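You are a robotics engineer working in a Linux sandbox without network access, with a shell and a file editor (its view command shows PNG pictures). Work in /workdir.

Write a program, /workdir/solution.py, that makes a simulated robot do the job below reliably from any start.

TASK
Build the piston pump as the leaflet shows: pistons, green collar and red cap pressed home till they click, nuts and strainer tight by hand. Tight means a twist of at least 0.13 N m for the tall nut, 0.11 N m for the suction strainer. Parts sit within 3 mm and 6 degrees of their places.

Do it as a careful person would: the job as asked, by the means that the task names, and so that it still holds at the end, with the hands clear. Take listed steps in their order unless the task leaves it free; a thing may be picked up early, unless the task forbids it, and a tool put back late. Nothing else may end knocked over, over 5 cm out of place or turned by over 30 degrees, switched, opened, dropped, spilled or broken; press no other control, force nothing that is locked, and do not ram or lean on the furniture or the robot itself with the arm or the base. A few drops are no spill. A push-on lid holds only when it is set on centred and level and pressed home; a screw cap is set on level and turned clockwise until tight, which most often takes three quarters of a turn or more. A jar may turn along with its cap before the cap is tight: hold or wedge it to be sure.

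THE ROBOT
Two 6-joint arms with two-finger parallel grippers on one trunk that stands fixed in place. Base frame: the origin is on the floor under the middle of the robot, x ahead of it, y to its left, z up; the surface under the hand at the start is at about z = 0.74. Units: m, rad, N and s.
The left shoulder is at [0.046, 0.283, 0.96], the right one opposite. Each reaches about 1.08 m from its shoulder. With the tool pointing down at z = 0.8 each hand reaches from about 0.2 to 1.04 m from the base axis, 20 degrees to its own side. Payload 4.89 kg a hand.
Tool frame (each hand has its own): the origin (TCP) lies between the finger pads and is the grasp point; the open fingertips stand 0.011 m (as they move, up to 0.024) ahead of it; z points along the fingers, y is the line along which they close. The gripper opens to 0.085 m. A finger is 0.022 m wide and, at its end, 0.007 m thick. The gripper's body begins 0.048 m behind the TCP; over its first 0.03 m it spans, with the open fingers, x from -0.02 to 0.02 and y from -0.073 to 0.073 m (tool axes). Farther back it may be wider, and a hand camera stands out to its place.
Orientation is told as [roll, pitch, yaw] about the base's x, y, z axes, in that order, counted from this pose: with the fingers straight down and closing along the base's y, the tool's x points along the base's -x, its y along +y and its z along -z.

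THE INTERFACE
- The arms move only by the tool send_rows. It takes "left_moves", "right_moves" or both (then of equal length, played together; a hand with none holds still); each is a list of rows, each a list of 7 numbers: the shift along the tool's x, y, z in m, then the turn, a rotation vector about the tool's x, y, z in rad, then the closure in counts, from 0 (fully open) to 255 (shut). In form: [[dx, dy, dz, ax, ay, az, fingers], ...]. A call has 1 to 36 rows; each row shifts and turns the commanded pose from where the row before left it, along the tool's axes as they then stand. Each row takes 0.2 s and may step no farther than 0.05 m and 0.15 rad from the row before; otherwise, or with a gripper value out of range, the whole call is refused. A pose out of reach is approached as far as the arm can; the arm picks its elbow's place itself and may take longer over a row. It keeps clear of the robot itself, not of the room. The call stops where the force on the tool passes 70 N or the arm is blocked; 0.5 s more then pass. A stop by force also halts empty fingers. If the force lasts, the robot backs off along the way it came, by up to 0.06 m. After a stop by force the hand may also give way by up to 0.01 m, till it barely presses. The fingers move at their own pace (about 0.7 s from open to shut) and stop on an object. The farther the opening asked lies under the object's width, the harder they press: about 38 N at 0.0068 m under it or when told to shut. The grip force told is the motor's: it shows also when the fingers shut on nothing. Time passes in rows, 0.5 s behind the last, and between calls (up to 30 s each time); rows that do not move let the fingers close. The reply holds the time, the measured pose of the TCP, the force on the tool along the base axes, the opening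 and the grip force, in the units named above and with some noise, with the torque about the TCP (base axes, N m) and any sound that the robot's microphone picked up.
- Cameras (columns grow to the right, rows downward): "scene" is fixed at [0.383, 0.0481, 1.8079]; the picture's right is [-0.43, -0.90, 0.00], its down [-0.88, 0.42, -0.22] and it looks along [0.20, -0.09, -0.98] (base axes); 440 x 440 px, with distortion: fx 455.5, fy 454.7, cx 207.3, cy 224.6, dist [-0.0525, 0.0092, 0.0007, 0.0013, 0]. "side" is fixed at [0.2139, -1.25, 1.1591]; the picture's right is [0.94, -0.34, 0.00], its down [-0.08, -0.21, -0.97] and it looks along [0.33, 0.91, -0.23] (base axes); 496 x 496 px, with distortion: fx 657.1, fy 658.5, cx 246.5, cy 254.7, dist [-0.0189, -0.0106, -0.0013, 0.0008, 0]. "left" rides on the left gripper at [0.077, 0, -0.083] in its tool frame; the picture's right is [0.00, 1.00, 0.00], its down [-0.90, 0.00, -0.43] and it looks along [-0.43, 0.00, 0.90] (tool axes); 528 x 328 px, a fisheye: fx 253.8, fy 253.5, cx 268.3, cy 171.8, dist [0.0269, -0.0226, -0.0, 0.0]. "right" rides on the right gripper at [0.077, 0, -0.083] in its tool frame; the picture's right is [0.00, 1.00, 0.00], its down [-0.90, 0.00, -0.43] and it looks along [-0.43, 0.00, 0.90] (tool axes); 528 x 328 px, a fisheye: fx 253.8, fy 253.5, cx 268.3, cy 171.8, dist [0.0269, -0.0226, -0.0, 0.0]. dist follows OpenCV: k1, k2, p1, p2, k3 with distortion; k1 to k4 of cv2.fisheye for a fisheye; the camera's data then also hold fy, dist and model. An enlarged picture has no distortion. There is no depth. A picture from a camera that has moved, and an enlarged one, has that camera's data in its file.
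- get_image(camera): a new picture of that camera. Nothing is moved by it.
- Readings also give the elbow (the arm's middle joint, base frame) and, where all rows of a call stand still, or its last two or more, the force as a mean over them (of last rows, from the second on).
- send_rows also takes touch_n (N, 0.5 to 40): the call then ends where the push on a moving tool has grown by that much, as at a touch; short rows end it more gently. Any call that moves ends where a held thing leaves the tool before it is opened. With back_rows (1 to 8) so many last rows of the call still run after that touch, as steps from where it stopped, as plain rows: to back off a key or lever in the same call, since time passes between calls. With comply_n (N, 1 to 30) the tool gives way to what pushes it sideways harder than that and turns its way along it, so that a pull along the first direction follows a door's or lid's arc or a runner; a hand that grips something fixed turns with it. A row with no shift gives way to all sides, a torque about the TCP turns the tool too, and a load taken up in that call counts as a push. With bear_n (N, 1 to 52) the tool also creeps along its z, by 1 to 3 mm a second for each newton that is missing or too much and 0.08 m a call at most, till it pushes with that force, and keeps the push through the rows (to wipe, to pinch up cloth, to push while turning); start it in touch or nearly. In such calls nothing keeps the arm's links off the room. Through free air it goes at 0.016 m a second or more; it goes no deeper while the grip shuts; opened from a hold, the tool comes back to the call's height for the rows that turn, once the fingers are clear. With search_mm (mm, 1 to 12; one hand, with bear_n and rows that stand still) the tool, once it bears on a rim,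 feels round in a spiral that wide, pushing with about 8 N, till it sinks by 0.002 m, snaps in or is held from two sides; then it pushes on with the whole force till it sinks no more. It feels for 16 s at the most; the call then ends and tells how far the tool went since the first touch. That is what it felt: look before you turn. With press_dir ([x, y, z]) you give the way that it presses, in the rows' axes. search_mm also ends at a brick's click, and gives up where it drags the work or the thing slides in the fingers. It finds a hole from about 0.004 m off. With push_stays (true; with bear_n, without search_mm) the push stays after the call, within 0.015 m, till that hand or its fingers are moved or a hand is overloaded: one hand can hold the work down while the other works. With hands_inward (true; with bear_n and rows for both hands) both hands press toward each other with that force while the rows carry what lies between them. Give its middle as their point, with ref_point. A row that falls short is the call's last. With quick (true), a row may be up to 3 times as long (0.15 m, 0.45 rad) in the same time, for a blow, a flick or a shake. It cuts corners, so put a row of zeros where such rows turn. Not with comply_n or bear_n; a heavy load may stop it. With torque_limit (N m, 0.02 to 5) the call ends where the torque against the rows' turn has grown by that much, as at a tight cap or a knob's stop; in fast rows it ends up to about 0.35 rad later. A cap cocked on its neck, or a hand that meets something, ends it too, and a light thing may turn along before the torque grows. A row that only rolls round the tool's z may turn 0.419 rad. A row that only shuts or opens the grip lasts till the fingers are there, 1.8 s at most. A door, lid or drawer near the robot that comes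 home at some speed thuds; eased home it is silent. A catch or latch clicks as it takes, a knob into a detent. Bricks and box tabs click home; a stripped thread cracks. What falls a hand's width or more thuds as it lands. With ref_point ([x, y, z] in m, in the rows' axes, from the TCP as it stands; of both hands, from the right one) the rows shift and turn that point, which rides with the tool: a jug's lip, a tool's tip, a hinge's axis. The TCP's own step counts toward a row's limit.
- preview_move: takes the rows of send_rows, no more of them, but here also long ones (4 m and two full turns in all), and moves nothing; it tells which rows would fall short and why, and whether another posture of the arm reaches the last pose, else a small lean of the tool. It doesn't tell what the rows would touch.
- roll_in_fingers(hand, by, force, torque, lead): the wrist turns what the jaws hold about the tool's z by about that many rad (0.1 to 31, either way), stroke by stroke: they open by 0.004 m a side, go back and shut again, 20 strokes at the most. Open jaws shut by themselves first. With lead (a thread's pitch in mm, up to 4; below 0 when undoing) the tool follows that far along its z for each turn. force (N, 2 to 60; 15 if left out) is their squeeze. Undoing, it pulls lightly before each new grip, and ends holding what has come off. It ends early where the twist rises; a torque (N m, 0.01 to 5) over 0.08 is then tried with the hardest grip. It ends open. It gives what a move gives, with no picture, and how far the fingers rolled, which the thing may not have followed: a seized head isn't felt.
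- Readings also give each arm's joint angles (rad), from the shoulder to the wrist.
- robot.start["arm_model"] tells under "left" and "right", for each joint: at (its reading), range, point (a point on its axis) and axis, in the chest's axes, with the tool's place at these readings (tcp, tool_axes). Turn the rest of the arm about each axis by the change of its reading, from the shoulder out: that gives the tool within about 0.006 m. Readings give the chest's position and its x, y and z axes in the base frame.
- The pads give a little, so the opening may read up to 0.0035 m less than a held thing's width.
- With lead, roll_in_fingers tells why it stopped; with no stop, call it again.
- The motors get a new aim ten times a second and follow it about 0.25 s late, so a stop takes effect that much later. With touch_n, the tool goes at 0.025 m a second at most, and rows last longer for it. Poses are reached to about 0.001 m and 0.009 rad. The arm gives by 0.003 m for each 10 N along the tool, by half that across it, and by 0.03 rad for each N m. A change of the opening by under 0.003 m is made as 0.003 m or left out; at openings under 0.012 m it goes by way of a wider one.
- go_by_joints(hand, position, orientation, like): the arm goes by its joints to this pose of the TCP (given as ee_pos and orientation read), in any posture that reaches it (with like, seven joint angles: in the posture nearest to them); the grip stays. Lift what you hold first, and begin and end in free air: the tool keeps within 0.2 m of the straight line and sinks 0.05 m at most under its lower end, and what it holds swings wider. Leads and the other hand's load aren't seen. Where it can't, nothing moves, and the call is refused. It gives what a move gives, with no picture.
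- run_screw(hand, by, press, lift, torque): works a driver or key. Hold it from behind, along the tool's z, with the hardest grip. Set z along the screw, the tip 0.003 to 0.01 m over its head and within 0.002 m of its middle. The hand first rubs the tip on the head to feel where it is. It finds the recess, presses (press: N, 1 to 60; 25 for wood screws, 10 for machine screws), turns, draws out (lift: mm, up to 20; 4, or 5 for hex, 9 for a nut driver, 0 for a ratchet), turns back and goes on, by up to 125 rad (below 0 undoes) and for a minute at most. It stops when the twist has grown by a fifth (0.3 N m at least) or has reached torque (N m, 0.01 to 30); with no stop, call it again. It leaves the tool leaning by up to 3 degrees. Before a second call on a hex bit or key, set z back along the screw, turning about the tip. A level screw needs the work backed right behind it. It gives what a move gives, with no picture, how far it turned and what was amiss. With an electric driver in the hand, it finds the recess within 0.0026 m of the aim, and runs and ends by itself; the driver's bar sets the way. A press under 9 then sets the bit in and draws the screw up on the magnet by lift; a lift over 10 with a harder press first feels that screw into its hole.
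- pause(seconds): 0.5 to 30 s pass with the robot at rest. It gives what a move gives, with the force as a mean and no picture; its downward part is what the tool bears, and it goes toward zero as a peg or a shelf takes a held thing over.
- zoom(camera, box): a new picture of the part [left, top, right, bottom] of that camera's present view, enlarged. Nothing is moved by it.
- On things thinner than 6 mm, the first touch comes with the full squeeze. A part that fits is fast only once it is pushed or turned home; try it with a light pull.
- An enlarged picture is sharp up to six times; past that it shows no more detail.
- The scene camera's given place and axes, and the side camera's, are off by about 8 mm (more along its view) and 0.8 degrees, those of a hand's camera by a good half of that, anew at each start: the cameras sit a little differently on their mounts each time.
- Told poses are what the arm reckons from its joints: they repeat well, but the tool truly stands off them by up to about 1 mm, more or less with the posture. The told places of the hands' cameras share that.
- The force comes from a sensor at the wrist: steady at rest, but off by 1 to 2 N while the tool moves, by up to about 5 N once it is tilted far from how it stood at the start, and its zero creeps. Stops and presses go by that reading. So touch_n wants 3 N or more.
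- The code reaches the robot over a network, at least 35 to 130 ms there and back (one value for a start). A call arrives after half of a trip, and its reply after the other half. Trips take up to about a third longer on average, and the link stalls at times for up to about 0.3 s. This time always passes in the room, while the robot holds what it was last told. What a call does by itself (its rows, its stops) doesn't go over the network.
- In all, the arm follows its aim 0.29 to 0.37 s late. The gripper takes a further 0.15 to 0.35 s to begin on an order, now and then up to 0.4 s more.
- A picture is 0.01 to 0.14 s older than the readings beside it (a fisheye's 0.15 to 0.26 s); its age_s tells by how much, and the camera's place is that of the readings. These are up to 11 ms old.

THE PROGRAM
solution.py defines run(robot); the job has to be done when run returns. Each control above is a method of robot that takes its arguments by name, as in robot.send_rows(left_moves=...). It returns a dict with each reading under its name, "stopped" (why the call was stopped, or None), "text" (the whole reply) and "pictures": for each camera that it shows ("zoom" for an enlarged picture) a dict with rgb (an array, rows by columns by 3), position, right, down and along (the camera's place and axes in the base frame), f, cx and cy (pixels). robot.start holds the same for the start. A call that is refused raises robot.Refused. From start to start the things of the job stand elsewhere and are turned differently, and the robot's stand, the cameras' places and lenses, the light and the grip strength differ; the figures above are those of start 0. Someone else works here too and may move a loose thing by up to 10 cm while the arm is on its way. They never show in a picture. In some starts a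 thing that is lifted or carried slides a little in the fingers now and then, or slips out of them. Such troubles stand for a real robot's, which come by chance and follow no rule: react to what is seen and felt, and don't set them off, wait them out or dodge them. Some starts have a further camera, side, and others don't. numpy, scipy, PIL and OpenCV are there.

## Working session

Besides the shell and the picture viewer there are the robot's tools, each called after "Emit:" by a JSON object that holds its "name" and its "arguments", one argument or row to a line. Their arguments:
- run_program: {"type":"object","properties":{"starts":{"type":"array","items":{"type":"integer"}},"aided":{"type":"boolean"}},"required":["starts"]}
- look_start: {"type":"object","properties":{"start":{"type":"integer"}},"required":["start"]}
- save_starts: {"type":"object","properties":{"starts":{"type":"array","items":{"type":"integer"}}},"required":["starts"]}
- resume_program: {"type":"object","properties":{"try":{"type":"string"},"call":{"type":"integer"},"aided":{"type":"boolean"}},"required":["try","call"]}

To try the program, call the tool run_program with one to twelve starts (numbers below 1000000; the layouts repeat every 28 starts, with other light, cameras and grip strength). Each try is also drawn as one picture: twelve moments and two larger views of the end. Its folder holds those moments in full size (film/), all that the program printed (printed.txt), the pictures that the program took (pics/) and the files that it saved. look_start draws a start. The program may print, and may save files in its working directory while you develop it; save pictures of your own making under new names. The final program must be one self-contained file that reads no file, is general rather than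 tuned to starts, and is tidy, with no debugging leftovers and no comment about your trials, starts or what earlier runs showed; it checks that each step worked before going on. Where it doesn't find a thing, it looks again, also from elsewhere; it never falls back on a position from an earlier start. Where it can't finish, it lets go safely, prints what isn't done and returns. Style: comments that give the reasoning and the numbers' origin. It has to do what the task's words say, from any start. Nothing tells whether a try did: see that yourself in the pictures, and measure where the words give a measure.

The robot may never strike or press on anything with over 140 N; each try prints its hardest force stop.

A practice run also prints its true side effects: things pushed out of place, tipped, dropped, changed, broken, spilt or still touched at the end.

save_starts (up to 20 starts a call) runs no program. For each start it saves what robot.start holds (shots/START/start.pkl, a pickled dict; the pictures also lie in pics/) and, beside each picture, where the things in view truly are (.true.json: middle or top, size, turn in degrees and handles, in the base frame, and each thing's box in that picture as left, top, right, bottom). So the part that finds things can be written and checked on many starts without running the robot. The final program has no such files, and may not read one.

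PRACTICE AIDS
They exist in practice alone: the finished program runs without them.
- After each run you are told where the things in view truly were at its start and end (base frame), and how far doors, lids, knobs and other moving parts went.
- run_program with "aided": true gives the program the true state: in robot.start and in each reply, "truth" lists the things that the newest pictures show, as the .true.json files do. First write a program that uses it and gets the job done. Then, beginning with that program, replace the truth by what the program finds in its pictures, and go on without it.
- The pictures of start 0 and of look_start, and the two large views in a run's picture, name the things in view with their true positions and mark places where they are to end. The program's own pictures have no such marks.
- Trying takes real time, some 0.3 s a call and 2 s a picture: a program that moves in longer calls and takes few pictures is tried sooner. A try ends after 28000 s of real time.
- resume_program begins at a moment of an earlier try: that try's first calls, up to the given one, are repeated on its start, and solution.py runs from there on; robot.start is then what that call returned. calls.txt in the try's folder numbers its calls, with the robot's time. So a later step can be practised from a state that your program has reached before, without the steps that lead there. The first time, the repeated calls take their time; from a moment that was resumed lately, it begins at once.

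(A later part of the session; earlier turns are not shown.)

```bash
cd /workdir && cat src/a_geometry.py src/b_parts.py
```

```text
"""Builds the piston pump in the order of its leaflet.

Each hand camera is first calibrated on the pump's housing. Every part is then found by fitting a
model of its edges to enlarged pictures, picked, measured again between the fingers, put in its place
by feel, and checked there before the next one is fetched.

Lengths are in mm and angles in rad, except at the robot's interface. A pose is a 4 x 4 matrix in the
base frame. The parts' dimensions were measured from pictures taken from several sides.
"""
import cv2
import numpy as np
from scipy.optimize import least_squares
from scipy.spatial import cKDTree
from scipy.spatial.transform import Rotation

DEG = np.pi / 180
UP = np.array([0., 0., 1.])


# ---------------------------------------------------------------------------------------- poses

def pose(at=(0, 0, 0), yaw=0., pitch=0., roll=0.):
    matrix = np.eye(4)
    matrix[:3, :3] = Rotation.from_euler("xyz", [roll, pitch, yaw]).as_matrix()
    matrix[:3, 3] = at
    return matrix


def nudge(six):
    """The pose of a small shift (first three numbers) and turn (last three, a rotation vector)."""
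    matrix = np.eye(4)
    matrix[:3, :3] = cv2.Rodrigues(np.asarray(six[3:], float))[0]
    matrix[:3, 3] = six[:3]
    return matrix


def inverse(frame):
    return np.linalg.inv(frame)


def apply(frame, points):
    return np.asarray(points, float) @ frame[:3, :3].T + frame[:3, 3]


def origin(frame):
    return frame[:3, 3].copy()


def shifted(frame, by):
    return pose(by) @ frame


def yaw_of(frame):
    return np.arctan2(frame[1, 0], frame[0, 0])


def tilt_of(frame):
    return np.arccos(np.clip(frame[2, 2], -1, 1))


def wrap(angle, period=2 * np.pi):
    return (angle + period / 2) % period - period / 2


def polar(radius, angle, z=0.):
    return np.array([radius * np.cos(angle), radius * np.sin(angle), z])


def length(vector):
    return float(np.linalg.norm(vector))


def span(reach, step):
    """Evenly spaced values from -reach to reach, with 0 among them."""
    count = int(round(reach / step))
    return np.arange(-count, count + 1) * step


def grid(reach, step, axes=((1, 0, 0), (0, 1, 0))):
    """Shifts that fill a disc in the plane of two axes."""
    a, b = (v.ravel() for v in np.meshgrid(span(reach, step), span(reach, step)))
    return (np.c_[a, b] @ np.asarray(axes, float))[np.hypot(a, b) <= reach + step / 2]


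# --------------------------------------------------------------------------------------- shapes

class Shape:
    """What a camera can see of a thing: its edges, and the solids that may hide them."""
    SKIN = 0.3                                   # solids are this much thinner than their edges
    RAY = np.geomspace(0.7, 130, 30)             # where a line of sight is tested for solids

    def __init__(self, spacing=2.):
        self.spacing = spacing
        self.points, self.tangents = np.zeros((0, 3)), np.zeros((0, 3))
        self.walls, self.solids = [], []

    def _add(self, points, tangents):
        self.points = np.vstack([self.points, points])
        self.tangents = np.vstack([self.tangents, tangents])
        return self

    def _segment(self, a, b):
        a, b = np.asarray(a, float), np.asarray(b, float)
        count = max(2, int(length(b - a) / self.spacing))
        share = (np.arange(count)[:, None] + 0.5) / count
        return a + (b - a) * share, np.tile((b - a) / length(b - a), (count, 1))

    def line(self, a, b):
        return self._add(*self._segment(a, b))

    def circle(self, radius, z, at=(0, 0), frame=np.eye(4), flutes=0, depth=0.):
        a = np.linspace(0, 2 * np.pi, max(14, int(2 * np.pi * radius / self.spacing)), endpoint=False)
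        points, ahead = (np.c_[at[0] + r * np.cos(b), at[1] + r * np.sin(b), np.full(len(a), z)]
                         for b in (a, a + 1e-4) for r in [radius * (1 - depth * np.sin(flutes * b / 2) ** 2)])
        tangents = (ahead - points) / np.linalg.norm(ahead - points, axis=1)[:, None]
        return self._add(apply(frame, points), tangents @ frame[:3, :3].T)

    def polygon(self, corners, z, rounding=0.):
        """The sides of a polygon, without their ends where the corners are rounded."""
        corners = np.c_[corners, np.full(len(corners), z)]
        for a, b in zip(corners, np.roll(corners, -1, axis=0)):
            trim = (b - a) / length(b - a) * rounding
            self.line(a + trim, b - trim)
        return self

    def drum(self, profile, at=(0, 0), bore=0., outline=True):
        """A turned solid; the profile is a list of (radius, z), rising."""
        radii, heights = np.array(profile, float).T

        def inside(p):
            r = np.hypot(p[..., 0] - at[0], p[..., 1] - at[1])
            return ((p[..., 2] > heights[0] + self.SKIN) & (p[..., 2] < heights[-1] - self.SKIN)
                    & (r < np.interp(p[..., 2], heights, radii) - self.SKIN) & (r >= bore + self.SKIN * (bore > 0)))
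        self.solids.append(inside)
        if outline:
            self.walls += [(np.array(at, float), r0, z0 + 0.5, z1 - 0.5)
                           for (r0, z0), (r1, z1) in zip(profile, profile[1:]) if r0 == r1 and z1 - z0 > 3]
        return self

    def prism(self, corners, z0, z1):
        """A convex upright solid; the corners run anticlockwise."""
        corners = np.asarray(corners, float)
        sides = np.roll(corners, -1, axis=0) - corners
        normals = np.c_[sides[:, 1], -sides[:, 0]] / np.linalg.norm(sides, axis=1)[:, None]
        limits = (normals * corners).sum(axis=1) - self.SKIN
        self.solids.append(lambda p: (p[..., 2] > z0 + self.SKIN) & (p[..., 2] < z1 - self.SKIN)
                           & (p[..., :2] @ normals.T < limits).all(axis=-1))
        return self

    def contains(self, points):
        return np.any([inside(points) for inside in self.solids], axis=0)

    def seen(self, frame, view, others=()):
        """The edges that the view can show when the thing stands at frame: points and tangents in the
        thing's own axes. others lists the (shape, pose) of things that may be in the way."""
        eye = apply(inverse(frame), view.eye)
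        parts = [(self.points, self.tangents)]
        for at, radius, z0, z1 in self.walls:
            dx, dy = eye[:2] - at
            if np.hypot(dx, dy) > 2 * radius:
                half = np.arccos(radius / np.hypot(dx, dy))
                for angle in np.arctan2(dy, dx) + np.array([-half, half]):
                    parts.append(self._segment(polar(radius, angle, z0) + [*at, 0], polar(radius, angle, z1) + [*at, 0]))
        points, tangents = (np.vstack(column) for column in zip(*parts))
        sight = (eye - points) / np.linalg.norm(eye - points, axis=1)[:, None]
        rays = points[:, None] + sight[:, None] * self.RAY[:, None]
        hidden = self.contains(rays).any(axis=1) | (np.abs((sight * tangents).sum(axis=1)) > 0.97)
        for shape, where in [*others, *view.fingers]:
            hidden |= shape.contains(apply(inverse(where) @ frame, rays)).any(axis=1)
        shown = ~hidden & view.holds(apply(frame, points))
        return points[shown], tangents[shown]


def rectangle(x0, x1, y0, y1):
    return [(x0, y0), (x1, y0), (x1, y1), (x0, y1)]


def hexagon(across_flats, at=(0, 0)):
    return [polar(across_flats / np.sqrt(3), k * 60 * DEG)[:2] + at for k in range(6)]


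def tip_depth(opening):
    """How far the fingertips stand ahead of the TCP: they swing on 57.5 mm links whose pivots lie
    5.7 mm outside the pads of the shut gripper; 11 mm when open, 24.5 mm at the most."""
    return np.sqrt(57.5 ** 2 - (opening / 2 - 5.7) ** 2) - 33.0


def finger_shape(opening):
    """The fingers in the hand's axes (x ahead, z up): pads, their backs, and the links above them."""
    shape, tip = Shape(), -tip_depth(opening)
    for side in (-1, 1):
        for half_width, inner, outer, z0, z1 in ((11.8, -0.4, 8.5, tip - 0.8, tip + 40), (9, 0, 15, tip + 8, tip + 45),
                                                 (21, -1.5, 45, tip + 36, 90)):
            y0, y1 = sorted([side * (opening / 2 + inner), side * (opening / 2 + outer)])
            shape.prism(rectangle(-half_width, half_width, y0, y1), z0, z1)
    return shape


# --------------------------------------------------------------- the fixtures, and the pump's plan
# The housing's axes: origin on the bench under its middle, x towards the element of the leaflet's step 4.

DECK = 34.                                       # the housing's top, over the bench
SEAT = 27.                                       # the floor of the main bearing's seat
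STUD_CIRCLE, STUD_TOP = 55., 99.
STUD_ANGLES = np.array([60, -60, 192]) * DEG     # uneven, so that the ring fits one way only
ELEMENT_ANGLES = np.array([0, 120, -120]) * DEG
DOWEL_CIRCLE, DOWEL_SPACING = 59.5, 17.


def housing_shape():
    shape = Shape(spacing=4.)
    shape.polygon(rectangle(-91, 91, -91, 91), 7.3, rounding=12).prism(rectangle(-91, 91, -91, 91), 0, 7.3)
    shape.prism(rectangle(-72, 72, -72, 72), 7, 15.2)
    for x, y in rectangle(-62, 62, -62, 62):
        shape.circle(4.1, 15.2, (x, y))
    shape.circle(70, DECK).drum([(71, 15), (71, DECK - 1), (70, DECK)], bore=21.2, outline=False)
    shape.circle(22.15, DECK).circle(11.15, SEAT - 0.7)
    for angle in STUD_ANGLES:
        at = polar(STUD_CIRCLE, angle)[:2]
        shape.drum([(4.87, DECK + 8), (4.87, STUD_TOP - 18), (5, STUD_TOP)], at).circle(4.2, STUD_TOP, at)
    for angle in ELEMENT_ANGLES:
        for side in (-1, 1):
            at = apply(pose(yaw=angle), [DOWEL_CIRCLE, side * DOWEL_SPACING / 2, 0])[:2]
            shape.drum([(2.96, DECK + 2), (2.96, DECK + 15)], at).circle(2, DECK + 16, at)
    return shape


HOUSING = housing_shape()


# ------------------------------------------------------------------------------ the loose parts
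# A part's axes: origin in the middle of its foot, z up as it sits in the pump.

def loop(radius, z, count=12):
    return np.array([polar(radius, k * 2 * np.pi / count, z) for k in range(count)])


def crest(radius, z0, z1):
    """Points along the upper side of a part that lies with its x down."""
    return np.array([polar(radius, np.pi + angle, z) for angle in span(0.4, 0.2) for z in np.linspace(z0, z1, 8)])


def lying(height, dip=0., period=2 * np.pi):
    """The rest of a part on its side, x down: its foot's middle so high, its top lower by so many degrees."""
    return pose((0, 0, height), pitch=(90 + dip) * DEG), period


class Kind:
    """A sort of part. period is the turn after which it looks the same (0 if it is round). paint and side
    list the (points, colours) that tell it from things of a like outline, standing and lying. rests lists the
    (pose, period) in which it may be found; from the first it is ready to be fitted. Of a part that mirrors
    the mat, only the share clarity of the usual edges shows."""

    def __init__(self, name, count, radius, height, shape, paint, period=0., side=(), rests=(), clarity=1.):
        self.name, self.count, self.radius, self.height = name, count, radius, height
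        self.shape, self.paint, self.period, self.side, self.clarity = shape, paint, period, side, clarity
        self.rests = [(np.eye(4), period)] * bool(paint) + list(rests)
        self.middle = np.array([0, 0, height / 2])
        self.colours = [colour for _, colours in [*paint[:1], *side[:1]] for colour in colours.split()]


def element_shape():
    """x points away from the pump's middle: the port is near the inner face, which has the bore."""
    shape = Shape().prism(rectangle(-15.9, 15.9, -15, 15), 0, 25.2).prism(rectangle(-15.1, 15.1, -14.2, 14.2), 0, 26)
    shape.polygon(rectangle(-15.9, 15.9, -15, 15), 25.2, rounding=2.5)
    shape.polygon(rectangle(-15.1, 15.1, -14.2, 14.2), 26, rounding=2.5)
    shape.spacing = 1.
    shape.circle(6.2, 26, PORT).circle(5.2, 0, frame=pose(BORE, pitch=90 * DEG))
    for side in (-1, 1):
        shape.circle(3.6, 26, (DOWELS_AT, side * DOWEL_SPACING / 2)).circle(3.25, 25.6, (DOWELS_AT, side * DOWEL_SPACING / 2))
    return shape


def camshaft_shape():
    """x points to the cam's high side."""
    cam = (THROW, 0)
    shape = Shape(1.5).drum([(10, 0), (10, 22)], outline=False).drum([(15.5, 22), (15.5, 24)], cam).circle(15.5, 24, cam)
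    shape.drum([(12.4, 24), (12.4, 36.8), (11.2, 38)], cam).circle(11.2, 38, cam).circle(12.4, 36.8, cam)
    return shape.drum([(7, 38), (7, 62.8), (5.8, 64)]).circle(5.8, 64).circle(7, 62.8)


def ring_shape():
    """x points to the brass nipple."""
    shape = Shape(4.).drum([(66, 0), (66, 12)], bore=27, outline=False).circle(65.6, 12).circle(27.2, 12)
    shape.spacing = 1.2                          # the small features alone tell how it is turned
    for angle in STUD_ANGLES:
        shape.circle(5.6, 12, polar(STUD_CIRCLE, angle))
    shape.drum([(5.9, 12), (5.9, 20), (4.7, NIPPLE[2])], NIPPLE[:2]).circle(4.7, NIPPLE[2], NIPPLE).circle(11, 12, NIPPLE)
    shape.drum([(10.5, 12), (10.5, 16.6), (6, 16.7), (6, 28), (4.8, OUTLET[2])], OUTLET[:2], outline=False)
    return shape.circle(4.8, OUTLET[2], OUTLET)


def nut_shape():
    shape = Shape(1.).prism(hexagon(16.9), 0, 10.7).drum([(8.5, 0), (8.5, 10.7), (7.65, 12)], bore=5.5, outline=False)
    return shape.polygon(hexagon(15.3), 12, 1).polygon(hexagon(16.9), 10.7, 1).circle(5.8, 12).circle(5.35, 11)


def piston_shape():
    """z runs from the head's face to the tip of the stem."""
    shape = Shape(0.8).drum([(7, 0), (7, 2.7), (6.3, 2.8), (6.3, 12), (4, 12.1), (4, 26)], outline=False)
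    for radius, z in ((7, 0), (7, 2.7), (6.5, 4), (6.5, 6.5), (6.5, 9), (6.5, 11.3), (4, 25.3)):      # head, coils, tip
        shape.circle(radius, z)
    shape.walls.append((np.zeros(2), 4, 14, 24.5))
    return shape


def tube_shape():
    shape = Shape(1.).drum([(4, 0), (5, 1), (5, 8), (7.5, 8.01), (7.5, 22), (5, 22.01), (5, 29), (4, 30)])
    for radius, z in ((4, 0), (5, 3.2), (5, 4.8), (7.5, 8)):      # end, O-ring and shoulder; both ends are alike
        shape.circle(radius, z).circle(radius, 30 - z)
    return shape


def bearing_shape(radius, height, edges):
    shape = Shape().drum([(radius, 0), (radius, height - 0.7), (edges[0], height)], bore=edges[-1], outline=False)
    for edge in edges:
        shape.circle(edge, height)
    return shape


PORT, BORE, DOWELS_AT = np.array([-6.9, 0, 26]), np.array([-15.9, 0, 14]), 8.6      # on an element
THROW = 2.                                       # the cam's middle lies this far off the shaft's
NIPPLE, OUTLET = np.array([47, 0, 21.1]), np.array([-27.8, 38.1, 29.1])      # their tops, on the ring
TRAY_TOP, PEG_SHOULDER, RACK_TOP = 16., 24., 27.7
RACK_SLOTS = [pose((-20.2, y, 16.8), pitch=87 * DEG) for y in (-46, 0, 46)]  # the pistons droop by 3 degrees

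MAIN_BEARING = Kind("main bearing", 1, 21, 12, bearing_shape(21, 12, (20.2, 17.9, 12.3, 10)),
                    [(loop(15, 12), "dark"), (loop(19.1, 12), "grey")])
CAM_BEARING = Kind("cam bearing", 1, 19, 14, bearing_shape(19, 14, (18.5, 17.1, 13.8, 12.5)), [(loop(15.4, 14), "orange")])
ELEMENT = Kind("pump element", 3, 21, 26, element_shape(), [(loop(11.5, 26)[[0, 3, 4, 8, 9]], "grey")], 2 * np.pi)
CAMSHAFT = Kind("camshaft", 1, 17.5, 64, camshaft_shape(), [(loop(3, 64), "grey")], 2 * np.pi)
COLLAR = Kind("green collar", 1, 17, 8,
              Shape(1.1).drum([(16.5, 0), (16.5, 8)], bore=7, outline=False)
              .circle(16.5, 8, flutes=20, depth=0.03).circle(7.3, 7.2, flutes=20, depth=0.03), [(loop(12, 8), "green")], 18 * DEG)
TUBE = Kind("transfer tube", 3, 7.5, 30, tube_shape(), [(loop(2, 30, 6), "brass")],
            side=[(crest(7.5, 9, 21), "brass")], rests=[lying(7.5, period=np.pi)])
RING = Kind("collector ring", 1, 66, 29, ring_shape(), [(loop(32, 12), "grey")], 2 * np.pi)
NUT = Kind("tall nut", 3, 10, 12, nut_shape(), [(loop(6.8, 12), "grey")], 60 * DEG,
           rests=[(pose((0, 0, PEG_SHOULDER - TRAY_TOP)), 60 * DEG)]
           + [(pose((0, 0, 5), pitch=35 * DEG) @ pose(yaw=turn), 2 * np.pi) for turn in (0, 30 * DEG)])
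CAP = Kind("red cap", 1, 10, 15, Shape(1.5).drum([(10, 0), (10, 14), (9, 15)]).circle(10, 14).circle(10, 0),
           [(loop(5, 15), "red")])
STRAINER = Kind("suction strainer", 1, 17, 37.5,
                Shape().drum([(16.7, 0), (16.7, 33.8), (17, 33.9), (17, 36.8), (16.2, 37.5)])
                .circle(17, 36.8).circle(16.4, 12).circle(16.7, 0), [(loop(10, 37.5), "dark")])
PISTON = Kind("sprung piston", 3, 7, 26, piston_shape(), [], rests=[lying(7, 6)], clarity=0.6,
              side=[(crest(6.3, 4, 11), "brass"), (crest(4, 16, 24), "grey dark")])
BAR = rectangle(-8, 8, -68.2, 68.2)              # the rack's x runs into its holes
RACK = Kind("piston rack", 1, 70, RACK_TOP, Shape(3.).prism(BAR, 0, RACK_TOP).polygon(BAR, RACK_TOP),
            [(np.array([(0, y, RACK_TOP) for y in span(60, 10)]), "blue")], np.pi)
KINDS = [MAIN_BEARING, ELEMENT, RACK, PISTON, CAMSHAFT, CAM_BEARING, COLLAR, TUBE, RING, NUT, CAP, STRAINER]
```

```bash
cd /workdir && cat src/c_vision.py src/d_finding.py
```

```text
# --------------------------------------------------------------------------------------- vision

def camera_of(picture):
    frame = pose(np.array(picture["position"]) * 1000)
    frame[:3, :3] = Rotation.from_matrix(np.array([picture["right"], picture["down"], picture["along"]]).T).as_matrix()
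    return frame


class View:
    """An enlarged (so undistorted) picture of a hand camera."""

    def __init__(self, picture, hand_pose, opening, mount_error, white, housing):
        self.rgb = picture["rgb"].astype(np.float32)
        self.smooth = cv2.GaussianBlur(self.rgb, (0, 0), 0.8)
        self.f, self.centre = picture["f"], np.array([picture["cx"], picture["cy"]])
        self.told = camera_of(picture)
        self.hand_pose, self.white, self.housing = hand_pose, white, housing
        self.fingers = [(finger_shape(opening), hand_pose)]
        self.fields = {}
        self.correct(mount_error)

    def correct(self, mount_error):
        self.camera = self.told @ mount_error
        self.eye = origin(self.camera)

    def project(self, points):
        q = (points - self.eye) @ self.camera[:3, :3]
        return self.centre + self.f * q[..., :2] / np.maximum(q[..., 2:], 1)

    def project_edges(self, points, tangents):
        """The edges' pixels and their normals in the picture."""
        pixels = self.project(points)
        along = self.project(points + 0.1 * tangents) - pixels
        return pixels, np.c_[along[:, 1], -along[:, 0]] / np.linalg.norm(along, axis=1)[:, None]

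    def holds(self, points, margin=4):
        pixels = self.project(points)
        return ((pixels > margin) & (pixels < np.array(self.rgb.shape[1::-1]) - 1 - margin)).all(axis=-1)

    def on_level(self, pixels, z):
        """The points at height z that these pixels show."""
        rays = np.append((pixels - self.centre) / self.f, np.ones_like(pixels[..., :1]), axis=-1) @ self.camera[:3, :3].T
        return self.eye + rays * (z - self.eye[2]) / rays[..., 2:]

    def pixel_size(self, point):
        return length(point - self.eye) / self.f

    def colours(self, points):
        """White-balanced colours at these points; NaN outside the picture."""
        pixels = self.project(points).astype(np.float32).reshape(-1, points.shape[-2], 2)
        found = cv2.remap(self.smooth, pixels, None, cv2.INTER_LINEAR, borderValue=(np.nan,) * 3)
        return found.reshape(points.shape) / self.white

    def names(self):
        return colour_names(self.smooth / self.white)

    def field(self, blur):
        """Edge direction at each pixel as (cos, sin) of twice its angle, of length 1 at a clear edge and
        0 in smooth shading. It depends neither on the brightness nor on which side is the brighter."""
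        blur = max(round(blur * 4) / 4, 0.5)
        if blur not in self.fields:
            image = cv2.GaussianBlur(self.rgb, (0, 0), max(0.7, 0.6 * blur))
            gx, gy = (cv2.Sobel(image, cv2.CV_32F, *d, scale=1 / 8) for d in ((1, 0), (0, 1)))
            xx, yy, xy = ((a * b).sum(axis=2) for a, b in ((gx, gx), (gy, gy), (gx, gy)))
            faint = (8 / max(1.3, blur)) ** 2            # a step of some 15 grey levels counts half
            field = np.dstack([xx - yy, 2 * xy]) / (xx + yy + faint)[..., None]
            self.fields[blur] = cv2.GaussianBlur(field, (0, 0), 0.4 * blur)
        return self.fields[blur]

    def edges_near(self, points, tangents, reach):
        """For each model edge, the picture's clearest edge within reach pixels across it: its pixel, the
        normal, and a weight that is 0 where there is none."""
        pixels, normals = self.project_edges(points, tangents)
        steps = span(reach + 1, 0.5)
        across = pixels[:, None] + normals[:, None] * steps[:, None]
        along = normals[:, None, ::-1] * [-1, 1]
        profile = sum(cv2.remap(self.smooth, (across + k * along).astype(np.float32), None, cv2.INTER_CUBIC,
                                borderMode=cv2.BORDER_REPLICATE) for k in (-1, 0, 1)) / 3
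        slope = np.linalg.norm(profile[:, 2:] - profile[:, :-2], axis=2)
        before, peak, after, steps = slope[:, :-2], slope[:, 1:-1], slope[:, 2:], steps[2:-2]
        merit = np.where((peak >= before) & (peak > after), np.sqrt(peak) * np.exp(-(steps / reach) ** 2), 0)
        best = np.arange(len(points)), merit.argmax(axis=1)
        a, b, c = before[best], peak[best], after[best]
        offset = steps[best[1]] + np.clip(0.25 * (a - c) / np.minimum(a - 2 * b + c, -1e-6), -0.25, 0.25)
        return pixels + normals * offset[:, None], normals, (merit[best] > 0) * np.clip((b - 3) / 12, 0, 1)


def scan(view, shape, frames, shifts, step, others=(), most=120):
    """Tries the shape at each of the frames, moved by each of the shifts (step apart). Returns for each
    frame the best (score, pose), best first; the score is 1 if the picture shows every edge."""
    field = view.field(step / view.pixel_size(origin(frames[0])))
    results = []
    for frame in frames:
        points, tangents = shape.seen(frame, view, others)
        if len(points) < 12:
            continue
        some = np.linspace(0, len(points) - 1, min(most, len(points))).astype(int)
        points = apply(frame, points[some])
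        _, n = view.project_edges(points, tangents[some] @ frame[:3, :3].T)
        wanted = np.c_[n[:, 0] ** 2 - n[:, 1] ** 2, 2 * n[:, 0] * n[:, 1]].astype(np.float32).ravel()
        base = ((points - view.eye) @ view.camera[:3, :3]).astype(np.float32)
        moves = (shifts @ view.camera[:3, :3]).astype(np.float32)
        scores = []
        for first in range(0, len(moves), 4000):
            x, y, z = (moves[first:first + 4000, k, None] + base[:, k] for k in range(3))
            found = cv2.remap(field, x / z * np.float32(view.f) + np.float32(view.centre[0]),
                              y / z * np.float32(view.f) + np.float32(view.centre[1]), cv2.INTER_LINEAR)
            scores.append(found.reshape(len(x), -1) @ wanted / len(points))
        scores = np.concatenate(scores)
        results.append((float(scores.max()), shifted(frame, shifts[scores.argmax()])))
    return sorted(results, key=lambda result: -result[0])


def agreement(view, shape, frame, others=()):
    """The score of scan for this one pose."""
    results = scan(view, shape, [frame], np.zeros((1, 3)), 1.5 * view.pixel_size(origin(frame)), others)
    return results[0][0] if results else 0.


def adjust(views, shape, place, leeway, reaches, others=()):
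    """Least squares on the edges. place(x, view) gives the shape's pose for the unknowns x (and may
    correct the view); leeway is how far each unknown is expected from 0, in its own unit. Returns x and
    the share of the model's edges that the pictures show within a pixel."""
    leeway = np.maximum(leeway, 1e-5)
    x = np.zeros(len(leeway))
    for reach in reaches:
        matches = []
        for view in views:
            frame = place(x, view)
            points, tangents = shape.seen(frame, view, others)
            if len(points):
                matches.append((view, points, *view.edges_near(apply(frame, points), tangents @ frame[:3, :3].T, reach)))
        if not matches:
            return x, 0.

        def misfit(trial):
            return np.concatenate([((view.project(apply(place(trial, view), points)) - pixels) * normals).sum(axis=1)
                                   for view, points, pixels, normals, _ in matches])
        clear = np.concatenate([match[4] for match in matches])
        error = misfit(x)
        slopes = np.array([misfit(x + 1e-3 * unit) - error for unit in np.diag(leeway)]).T / 1e-3
        step = np.zeros(len(x))
        for _ in range(6):
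            weight = clear / (1 + ((error + slopes @ step) / (0.35 * reach)) ** 2) ** 2
            # Neighbouring edge points err together, so that about 25 of them count as one measurement.
            normal = slopes.T @ (slopes * weight[:, None]) + 25 * np.eye(len(x))
            step = -np.linalg.solve(normal, slopes.T @ (weight * error) + 25 * x / leeway)
        x = x + step * leeway
    return x, float(np.mean((np.abs(misfit(x)) < 1) & (clear > 0.15)))


def refine(view, shape, frame, leeway, axes=np.eye(4), pivot=(0, 0, 0), others=()):
    """Fits one thing in one view. leeway is for shifts along and turns about the given axes; the turns
    are about the pivot, a point of the thing. Returns the share of edges found, and the pose."""
    about = axes.copy()
    about[:3, 3] = apply(frame, pivot)
    rest = inverse(about) @ frame
    start = float(np.clip(0.7 / view.pixel_size(origin(frame)), 2, 5))
    x, share = adjust([view], shape, lambda x, _: about @ nudge(x) @ rest, leeway,
                      (start, start, (start + 2) / 2, 2, 2, 2), others)
    return share, about @ nudge(x) @ rest


# ------------------------------------------------------------------------------- finding things

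# Hues as (log red/green, log green/blue), with the housing's deck taken as white.
HUES = {"grey": (0, 0), "red": (1.4, 0.05), "orange": (0.55, 0.57), "brass": (0.15, 0.5), "green": (-0.85, 0.6),
        "mat": (-0.45, 0.12), "blue": (-0.45, -0.45)}
COLOURS = np.array([*HUES, "dark"])
# Of a fit's quality: true ones reach 0.7 to 0.98, chance ones about 0.5; a faint one is worth a closer look.
FAINT, LIKELY, SURE = 0.35, 0.58, 0.8


def colour_names(colours):
    logs = np.log(np.nan_to_num(colours) + 0.04)
    hues = logs[..., :2] - logs[..., 1:]
    nearest = np.argmin([((hues - hue) ** 2).sum(axis=-1) for hue in HUES.values()], axis=0)
    return COLOURS[np.where((nearest == 0) & (colours[..., 1] < 0.5), -1, nearest)]


class Thing:
    """A part that has been seen. It rests on a surface so high over the bench; rack is what holds it, if any."""

    def __init__(self, kind, frame, quality=1., level=0., rack=None):
        self.kind, self.frame, self.quality, self.level, self.rack = kind, frame, quality, level, rack

    @property
    def middle(self):
        return apply(self.frame, self.kind.middle)

    @property
    def askew(self):
        return abs(tilt_of(self.frame) - tilt_of(self.kind.rests[0][0])) > 15 * DEG

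    def overlaps(self, other):
        for rack, part in ((self, other), (other, self)):
            if rack.kind is RACK and part.kind is not RACK:
                x, y, _ = apply(inverse(rack.frame), part.middle)
                return -22 < x < 10 and abs(y) < 70
        return length((self.middle - other.middle)[:2]) < 0.75 * (self.kind.radius + other.kind.radius)


def patches_of(kind, frame):
    return kind.side if tilt_of(frame) > 60 * DEG else kind.paint


def painted(view, frame, patches):
    """The share of a part's telling points that have their colour."""
    return min(float(np.isin(colour_names(view.colours(apply(frame, points))), colours.split()).mean()) for points, colours in patches)


def best_fit(view, kind, results, leeway, axes=np.eye(4), others=(), paint=0.5):
    """Refines the results of a scan, and returns the best as a Thing; None if none looks like the part."""
    found = []
    for score, frame in results:
        if score > 0.25 and painted(view, frame, patches_of(kind, frame)) >= 0.6 * paint:
            share, frame = refine(view, kind.shape, frame, leeway, axes, kind.middle, others)
            if painted(view, frame, patches_of(kind, frame)) >= paint:
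                found.append(Thing(kind, frame, (share + agreement(view, kind.shape, frame, others)) / 2 / kind.clarity))
    return max(found, key=lambda thing: thing.quality, default=None)


def locate(view, kind, near, level, reach, others=()):
    """The best match for a part that rests within reach of a point, on a surface so high; or None."""
    spot = np.r_[near[:2], view.housing[2, 3] + level]
    step = max(1., 1.5 * view.pixel_size(spot), kind.radius / 30)
    shifts, found = grid(reach, step), []
    for rest, period in kind.rests:
        rest = shifted(rest, -apply(rest, kind.middle) * [1, 1, 0])
        arm = np.linalg.norm(apply(rest, kind.shape.points)[:, :2], axis=1).max()
        turns = np.arange(-period / 2, period / 2, np.clip(2.2 * step / arm, 4 * DEG, 20 * DEG)) if period else [0]
        leeway = [2, 2, 0.3, 0, 0, 0.2 * (period > 0)]
        if 0 < tilt_of(rest) < 60 * DEG:         # it leans on something, at no set angle
            leeway = [2, 2, 1, 0.15, 0.15, 0.3]
        results = scan(view, kind.shape, [pose(spot, turn) @ rest for turn in turns], shifts, step, others)
        found.append(best_fit(view, kind, results[:5], leeway, others=others))
    whole = [Thing(kind, thing.frame, thing.quality, level) for thing in found
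             if thing and view.holds(apply(thing.frame, kind.shape.points), 0).mean() > 0.9]
    return max(whole, key=lambda thing: thing.quality, default=None)


def slid(view, kind, held):
    """The pose of a part in the hand, if it is seen to have slid down the pads or swung between them since it
    was held so; else None. One picture tells little along its line of sight, so no other shift is looked for."""
    hand, middle = view.hand_pose, apply(held, kind.middle)
    play = grid(1.2, 0.6) @ hand[:3, :3].T
    swung = [hand @ pose(middle, pitch=pitch) @ pose(-middle) @ held for pitch in span(21 * DEG, 3 * DEG)]
    down = np.array([(x, y, -z) for x in span(0.5, 0.5) for y in span(1.2, 0.6) for z in np.arange(0, 12, 0.7)])
    kept, moved = scan(view, kind.shape, [hand @ held], play, 0.7), scan(view, kind.shape, swung, down @ hand[:3, :3].T, 0.7)
    # By chance the wider search gains up to 0.05; a slide of 3 mm costs the old pose 0.13 or more.
    return inverse(hand) @ moved[0][1] if kept and moved[0][0] > max(kept[0][0] + 0.12, 0.45) else None


def blobs(view, mask, level):
    """The patches of a mask that lie wholly in the picture: (mask, middle pixel, half size in mm, area)."""
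    mask = cv2.morphologyEx(mask.astype(np.uint8), cv2.MORPH_OPEN, np.ones((2, 2)))
    count, labels, stats, _ = cv2.connectedComponentsWithStats(cv2.morphologyEx(mask, cv2.MORPH_CLOSE, np.ones((3, 3))))
    for label, (left, top, width, height, area) in enumerate(stats[1:], 1):
        centre = np.array([left + (width - 1) / 2, top + (height - 1) / 2])
        scale = view.pixel_size(view.on_level(centre, level))
        if area * scale ** 2 > 40 and min(left, top, mask.shape[1] - left - width, mask.shape[0] - top - height) > 0:
            yield labels == label, centre, max(width, height) * scale / 2, area * scale ** 2


def things_in(view, kinds, pump):
    """The matches for these kinds of parts in a picture, apart from the pump, given by points on it."""
    names, bench = view.names(), view.housing[2, 3]
    blue = names == "blue"
    mask = (~blue & (names != "mat")).astype(np.uint8)
    cv2.fillConvexPoly(mask, cv2.convexHull(view.project(pump).round().astype(np.int32)), 0)
    found = []
    for blob, centre, size, area in blobs(view, mask, bench):
        around = cv2.dilate(blob.astype(np.uint8), np.ones((9, 9))).astype(bool) & ~blob
        level = TRAY_TOP * (blue[around].mean() > 0.6)
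        for kind in sorted([kind for kind in kinds if kind is not RACK], key=lambda kind: abs(size - kind.radius)):
            amount = area * np.isin(names[blob], kind.colours).mean()
            if 0.6 * kind.radius < size < 110 and amount > 0.4 * kind.radius ** 2:
                spot = view.on_level(centre, bench + level + 0.6 * kind.height)
                found.append(locate(view, kind, spot, level, max(size - kind.radius, 0) + 7))
                if found[-1] and found[-1].quality > SURE and size < 1.4 * kind.radius:
                    break                        # this part is all there is to the patch
    if RACK in kinds:
        for _, centre, size, area in blobs(view, blue, bench):
            if 50 < size < 100 and area < 12000:                  # the tray covers twice that
                found.append(locate(view, RACK, view.on_level(centre, bench + 15), 0, 20))
    return [thing for thing in found if thing]


def patch_points(view, mask, width, level):
    """Points at this level, 3 mm or so apart, that lie in a mask with width mm of it on all sides."""
    size = 2 * int(width / view.pixel_size(view.on_level(np.array(mask.shape[::-1]) / 2, view.housing[2, 3]))) + 1
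    mask = cv2.medianBlur(mask.astype(np.uint8), 7)               # scratches and specks don't count
    rows, columns = np.nonzero(cv2.erode(mask, np.ones((size, size)), borderValue=0)[::4, ::4])
    return view.on_level(4. * np.c_[columns, rows], view.housing[2, 3] + level)


def distinct(things):
    """Of things that claim the same place, the one that fits best."""
    kept = []
    for thing in sorted(things, key=lambda thing: -thing.quality):
        if not any(thing.overlaps(other) for other in kept):
            kept.append(thing)
    return kept


def find_housing(view, bench):
    """Its rim first, then its turn. None if it is not in the picture."""
    rim = Shape(4.).circle(70.5, DECK).circle(22, DECK).circle(11.15, SEAT - 0.7).drum([(71, 15), (71, DECK - 1)], bore=21, outline=False)
    middle = view.on_level(np.array(view.rgb.shape[1::-1]) / 2, bench)
    score, frame = scan(view, rim, [pose(middle)], grid(300, 2.5), 2.5)[0]
    turned = scan(view, HOUSING, [frame @ pose(yaw=yaw) for yaw in span(np.pi, 4 * DEG)], grid(6, 2), 2, most=300)
    return turned[0][1] if score > 0.5 and turned[0][0] > 0.35 else None


def calibrate(views, housing):
    """The error of a camera's mount and the housing's pose, such that all views of it agree; with the
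    share of its edges that they then show."""
    def place(x, view):
        view.correct(nudge(x[:6]))
        return shifted(housing, x[6:9]) @ pose(yaw=x[9])

    def misfit(x):
        return np.concatenate([(view.project(apply(place(x * leeway, view), marks)) - pixels).ravel()
                               for view, pixels in zip(views, seen)] + [3 * x])
    marks, seen, leeway = HOUSING.points[::10], [], np.array([5, 5, 8, 0.01, 0.01, 0.01, 20, 20, 20, 0.05])
    for view in views:                           # each view by itself gives a first answer
        frames = [shifted(housing, UP * dz) @ pose(yaw=yaw) for dz in span(15, 3) for yaw in span(3 * DEG, 1.5 * DEG)]
        frame = scan(view, HOUSING, frames, grid(24, 1.5), 1.5, most=250)[0][1]
        seen.append(view.project(apply(refine(view, HOUSING, frame, [3, 3, 3, 0.02, 0.02, 0.02])[1], marks)))
    first = least_squares(misfit, np.zeros(10), loss="soft_l1").x * leeway
    x, share = adjust(views, HOUSING, lambda x, view: place(first + x, view), leeway, (3, 2, 2, 2))
    return nudge((first + x)[:6]), place(first + x, views[0]), share
```

```bash
cd /workdir && cat src/e_hand.py src/f_plan.py
```

```text
# ------------------------------------------------------------------------------------ the hands
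# A hand's axes: origin at the TCP, z up the fingers, y along their closing, the camera behind (at -x).

class Trouble(Exception):
    """A step did not work; it may on another attempt."""


class Hand:
    FLIP = np.array([-1, 1, -1])                 # from the hand's axes to the tool's
    CAMERA = (-77, 0, 83)
    # The arm, from robot.start["arm_model"]: upper arm and forearm together, then the wrist's offsets.
    ARM, ASIDE, OUTWARD, WRIST = 817., 134., 100., 242.
    WOUND = 160 * DEG                            # the last joint has 175 degrees each way

    def __init__(self, robot, side):
        self.robot, self.side, self.sign = robot, side, 1 if side == "left" else -1
        self.offset, self.sounds = np.zeros(3), ""
        # The told places of TCP and camera disagree by a fixed shift of about 1 mm. Everything is found
        # with the camera, so the TCP's readings are brought into line with it.
        picture = self.read(robot.start)["pictures"][side]
        self.offset = origin(camera_of(picture)) - apply(self.pose, self.CAMERA)
        self.read(robot.start)
        self.aim, self.closure = self.pose, 0    # what the robot was last told; its rows count from there
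        self.arrivals = 0                        # how many free moves have confirmed that aim
        self.clear = self.pose                   # where the last free move ended: a place to back out to
        self.load = None                         # the Grip, while it holds a part
        chest = np.array(robot.start["chest position"])
        self.base = (chest + robot.start["arm_model"][side]["point"][0]) * 1000
        self.lens = inverse(self.pose) @ camera_of(picture)
        self.fisheye = picture["f"], np.array([picture["cx"], picture["cy"]]), np.array(picture["rgb"].shape[1::-1])
        # The calibration: the camera's true place, the colour of grey, the housing as this arm reckons.
        self.mount_error, self.white, self.housing = np.eye(4), np.ones(3), None

    def read(self, reply):
        roll, pitch, yaw = reply[self.side + "_orientation"]
        self.pose = pose(np.array(reply[self.side + "_ee_pos"]) * 1000 + self.offset, yaw, pitch, roll)
        self.opening = reply[self.side + "_grip_width"] * 1000
        self.force = length(reply[self.side + "_wrist_force"])
        self.torque = reply[self.side + "_wrist_torque"][2]       # against a clockwise turn
        self.sounds += reply.get("heard") or ""
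        return reply

    # ---- what the arm can do

    def posture(self, frame):
        """The reach that the arm has to spare at this pose, and the angle of its last joint."""
        wrist = apply(frame, UP * self.WRIST) - self.base
        aside = np.arcsin(min(self.ASIDE / length(wrist[:2]), 1))
        ahead = polar(1, np.arctan2(wrist[1], wrist[0]) + self.sign * aside)
        outward = np.cross(np.cross(UP, ahead), frame[:3, 2])
        end = wrist - self.OUTWARD * outward / length(outward)
        return self.ARM - np.hypot(end @ ahead, end[2]), np.arctan2(-outward @ frame[:3, 1], outward @ frame[:3, 0])

    def spare_reach(self, frame):
        return self.posture(frame)[0]

    def twist(self, frame):
        return self.posture(frame)[1]

    def within_reach(self, frame, spare=15):
        """The pose, drawn towards the arm's base as far as need be."""
        inward = (self.base - origin(frame)) * [1, 1, 0]
        for _ in range(200):
            if self.spare_reach(frame) >= spare:
                break
            frame = shifted(frame, inward * 5 / length(inward))
        return frame

    # ---- rows

    def row(self, move=np.eye(4)):
        turn = Rotation.from_matrix(move[:3, :3]).as_rotvec()
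        return [*map(float, np.r_[self.FLIP * origin(move) / 1000, self.FLIP * turn]), self.closure]

    def rows_to(self, goal, step, eased=False):
        """Rows from the aim to the goal, turning the way round that the wrist allows."""
        start, end = (np.r_[origin(frame), Rotation.from_matrix(frame[:3, :3]).as_euler("xyz")[::-1]]
                      for frame in (self.aim, goal))
        change = end - start
        change[3] += 2 * np.pi * round((self.twist(goal) - self.twist(self.aim) - change[3]) / (2 * np.pi))
        count = max(length(change[:3]) / step, np.abs(change[3:]).sum() / 0.145, 0.5)
        shares = np.linspace(0, 1, int(np.ceil(count * (1.5 if eased else 1))) + 1)
        if eased:                                # starts and ends gently, at 1.5 times the mean speed midway
            shares = shares ** 2 * (3 - 2 * shares)
        frames = [pose(now[:3], *now[3:]) for now in start + shares[:, None] * change]
        self.aim = goal
        return [self.row(inverse(a) @ b) for a, b in zip(frames, frames[1:])]

    def spin_rows(self, angle, pace=0.41):
        """Rows that only roll round the fingers, by at most pace each."""
        count = int(np.ceil(abs(angle) / pace))
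        self.aim = self.aim @ pose(yaw=angle)
        return [self.row(pose(yaw=angle / max(count, 1)))] * count

    def finger_rows(self, opening):
        closure = int(np.clip(round((85 - opening) / 0.3333), 0, 255))       # 255 counts span the 85 mm
        changed, self.closure = closure != self.closure, closure
        return [self.row()] * changed

    def send(self, rows, **options):
        """Plays the rows; returns why they were stopped, or None."""
        for first in range(0, len(rows), 36):
            reply = self.read(self.robot.send_rows(**{self.side + "_moves": rows[first:first + 36]}, **options))
            if reply["stopped"]:
                self.aim, self.arrivals = self.pose, 0
            # The pads give by up to 3.5 mm; a nut may be caught across its corners.
            if self.load and ("left the tool" in (reply["stopped"] or "") or not -4.5 < self.opening - self.load.width < 3.2):
                self.aim, self.arrivals = self.pose, 0
                raise Trouble(f"the {self.load.kind.name} is not in the fingers as it should be")
            if reply["stopped"]:
                return reply["stopped"]
        return None

    # ---- moves

    def move(self, *goals):
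        """Through free air."""
        stopped = self.send([row for goal in goals for row in self.rows_to(goal, 45, eased=True)])
        miss = inverse(self.aim) @ self.pose
        if stopped or length(origin(miss)) > 10:
            self.aim, self.arrivals = self.pose, 0
            raise Trouble(f"the {self.side} arm did not get where it was sent: {stopped or 'out of reach'}")
        # After a contact the robot's aim is not known exactly. The arm arrives within 1 mm of it, by
        # chance on either side, so the mean of the arrivals since then tells it.
        self.arrivals = min(self.arrivals + 1, 5)
        self.aim = self.aim @ nudge(np.r_[origin(miss), Rotation.from_matrix(miss[:3, :3]).as_rotvec()] / self.arrivals)
        self.clear = goals[-1]

    def settle(self, goal):
        """Moves there, and asks once more if it stays off by more than the joints' steps or a touch explain."""
        for _ in range(3):
            self.move(goal)
            if length(origin(self.pose) - origin(goal)) < 0.9 or self.force > 7:
                return
            self.arrivals = min(self.arrivals, 1)

    def feel(self, goal, touch=5., step=1.5):
        """Goes slowly till the goal or a touch; returns how far it stayed short."""
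        way = origin(goal) - origin(self.aim)
        self.send(self.rows_to(goal, step), touch_n=touch)
        return float((origin(goal) - origin(self.pose)) @ way / max(length(way), 1e-6))

    def grope(self, way):
        """Feels round in a spiral for the hole beside which the held part has come down."""
        along = self.FLIP * (self.aim[:3, :3].T @ way)
        self.send([self.row()] * 8, bear_n=9, search_mm=3.5, press_dir=[float(v) for v in along])

    def turn(self, angle, pace, **options):
        """Turns clockwise round the fingers; returns how far it got."""
        before = self.twist(self.pose)
        self.send(self.spin_rows(-angle, pace), **options)
        return before - self.twist(self.pose)

    def unscrew(self):
        """Ends holding what has come off."""
        self.read(self.robot.roll_in_fingers(hand=self.side, by=-31, lead=-1.5, force=30))
        self.aim, self.arrivals, self.closure = self.pose, 0, 255

    def open_to(self, opening):
        self.send(self.finger_rows(opening))

    def let_go(self):
        """Opens just enough to free the load, and draws the fingers back along themselves."""
        grip, self.load = self.load, None
        self.open_to(grip.width + 7)
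        self.move(self.aim @ pose(UP * grip.rise()))

    # ---- the camera

    def view(self, box):
        self.read(self.robot.pause(seconds=0.5))                  # a picture is up to 0.26 s old
        picture = self.robot.zoom(camera=self.side, box=[int(round(v)) for v in box])["pictures"]["zoom"]
        return View(picture, self.pose, self.opening, self.mount_error, self.white, self.housing)

    def look(self, point, size):
        """An enlarged picture that spans size mm about the point."""
        f, centre, pixels = self.fisheye
        x, y, z = apply(inverse(self.pose @ self.lens @ self.mount_error), point)
        middle = centre + f * np.arctan2(np.hypot(x, y), z) * np.array([x, y]) / max(np.hypot(x, y), 1e-6)
        half = np.clip(f * np.arctan(size / 2 / length([x, y, z])), 44, 150)       # 44: six times enlarged
        middle = np.clip(middle, half, pixels - half)
        return self.view([*(middle - half), *(middle + half)])

    def facing(self, point, distance, yaw, slant=25.5 * DEG):
        """The pose in which the camera looks at the point, so much off the vertical."""
        frame = pose(yaw=yaw, pitch=25.5 * DEG - slant)
        return self.within_reach(shifted(frame, point - apply(frame @ self.lens, UP * distance)))

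# ------------------------------------------------------------------------------------- the plan

class Grip:
    """A hold on a part: across this width, the hand at this pose in the part's axes."""

    def __init__(self, kind, width, frame):
        self.kind, self.width, self.frame = kind, width, frame

    def rise(self):
        """How far the hand has to draw back for the fingertips to clear the part by 6 mm."""
        return apply(inverse(self.frame), self.kind.shape.points)[:, 2].max() + tip_depth(self.width) + 6


def grips(kind, width, tips):
    """Holds across this width, with the fingertips at each of these poses on the part."""
    return [Grip(kind, width, frame @ pose(UP * tip_depth(width))) for frame in tips]


def all_round(low, count=24):
    return [pose(UP * low, k * 2 * np.pi / count) for k in range(count)]


# The holds in which a part can go to its place: as low on it as the fingers have room there.
GRIPS = [
    *grips(MAIN_BEARING, 42, all_round(5)),
    # Across its width the fingers keep 6 mm outward of its middle, to pass the stud at 192 degrees.
    *grips(ELEMENT, 30, [pose((6, 0, 12), turn) for turn in (0, np.pi)]),
    *grips(ELEMENT, 31.8, [pose((0, 0, 12), turn) for turn in (90 * DEG, -90 * DEG)]),
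    # By head and spring, the pads 3 mm short of the spring's end. The hand leans back to pass the studs,
    # and may lean aside to pass a tall neighbour.
    *grips(PISTON, 14, [pose(pitch=-90 * DEG) @ pose(roll=roll) @ pose((-2, 0, -5), 0, -14 * DEG) for roll in span(12 * DEG, 12 * DEG)]),
    *grips(CAMSHAFT, 14, all_round(46)),
    *grips(CAM_BEARING, 38, all_round(8)),
    *grips(COLLAR, 33, all_round(2.8)),
    *grips(TUBE, 15, all_round(11)),
    # The ring is too wide for the hand: one finger goes into its hole, midway between two stud holes.
    *grips(RING, 41.3, [pose(polar(45.3, angle, 2.5), angle + side * 90 * DEG)
                        for angle in (np.array([[0], [126], [246]]) + span(20, 20)).ravel() * DEG for side in (-1, 1)]),
    *grips(NUT, 17, all_round(4, 6)),
    *grips(CAP, 20, all_round(4)),
    *grips(STRAINER, 33.4, all_round(21)),
]
# Where a part that is not upright is taken, to be stood up: its width there, and how far from its foot.
WAISTS = {TUBE: (15, 15), NUT: (17, 6), CAMSHAFT: (14, 52), CAP: (20, 9), STRAINER: (33.4, 20)}
LEAN_BACK, LEAN_OVER = 28 * DEG, 62 * DEG        # the camera, and the wrist, then just keep off the bench


def grips_on(thing, bench):
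    """The ways to hold a part as it rests."""
    kind, axis = thing.kind, thing.frame[:3, 2]
    if not thing.askew:
        return [grip for grip in GRIPS if grip.kind is kind]
    # With its top towards the camera, the hand can stand it up by leaning over. With upright fingers it can
    # at least be laid down elsewhere.
    width, waist = WAISTS[kind]
    middle, heading, tips = apply(thing.frame, UP * waist), np.arctan2(axis[1], axis[0]), []
    for turn, lean in ((np.pi, np.clip(tilt_of(thing.frame) - LEAN_OVER, 0, LEAN_BACK)), (np.pi, 0), (0, 0)):
        depth = (middle[2] - bench - thing.level - 1.5 - 11 * np.sin(lean)) / np.cos(lean)      # 1.5 mm to spare
        tips.append(inverse(thing.frame) @ pose(middle, heading + turn, -lean) @ pose(-UP * min(depth, 6)))
    return grips(kind, width, tips)


class Step:
    """A part and its place on the housing, and how it gets there.
    entry: it first meets its guide so far before that place.
    yaw: the hand's there, for a part that may sit turned any way.
    drop: it is let go so far before its place, where the fingers have no room to go on.
    force: the fingertips then push it home with this, opened by straddle and bearing top over its foot.
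    click: whether that makes a sound.
    torque: it is screwed on instead, to this twist; run is the turn that takes it to its seat."""

    def __init__(self, kind, place, entry, yaw=None, drop=0., force=10., straddle=0., top=None, click=False, torque=0., run=0.):
        self.kind, self.place, self.entry, self.yaw, self.drop = kind, place, entry, yaw, drop
        self.force, self.straddle, self.top, self.click = force, straddle, top or kind.height, click
        self.torque, self.run = torque, run
        self.way = place[:3, 2] * (1 if kind is PISTON else -1)


def leaflet():
    elements = [pose(yaw=angle) @ pose((DOWEL_CIRCLE - DOWELS_AT, 0, DECK)) for angle in ELEMENT_ANGLES]
    shaft = pose((0, 0, SEAT + 12 - 22), -90 * DEG)               # its flange rests on the main bearing
    ring = pose((0, 0, DECK + 26 + 14))                           # it rests on the tubes' shoulders
    # The twists are those asked for, with room for the 0.04 N m by which the wrist's sensor may be off.
    return [Step(MAIN_BEARING, pose((0, 0, SEAT)), DECK - SEAT, 0, drop=3.7, straddle=22),
            *[Step(ELEMENT, element, 16) for element in elements],
            *[Step(PISTON, element @ pose(BORE - [12, 0, 0], pitch=90 * DEG), 14, force=25, click=True) for element in elements],
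            Step(CAMSHAFT, shaft, 22),
            Step(CAM_BEARING, shaft @ pose((THROW, 0, 24)), 14, 0, drop=8.5, straddle=27),
            Step(COLLAR, shaft @ pose((0, 0, 38)), 26, 0, drop=2, force=30, straddle=18, click=True),
            *[Step(TUBE, element @ pose(PORT - 8 * UP), 8, 0, force=20) for element in elements],
            Step(RING, ring, STUD_TOP - ring[2, 3], force=30, straddle=62, top=12),
            *[Step(NUT, ring @ pose(polar(STUD_CIRCLE, angle, 12)), 13, torque=0.2, run=39) for angle in STUD_ANGLES],
            Step(CAP, ring @ pose((*OUTLET[:2], 18.5)), 10.6, 0, force=25, click=True),
            Step(STRAINER, ring @ pose((*NIPPLE[:2], 12)), 9, torque=0.17, run=20)]
```

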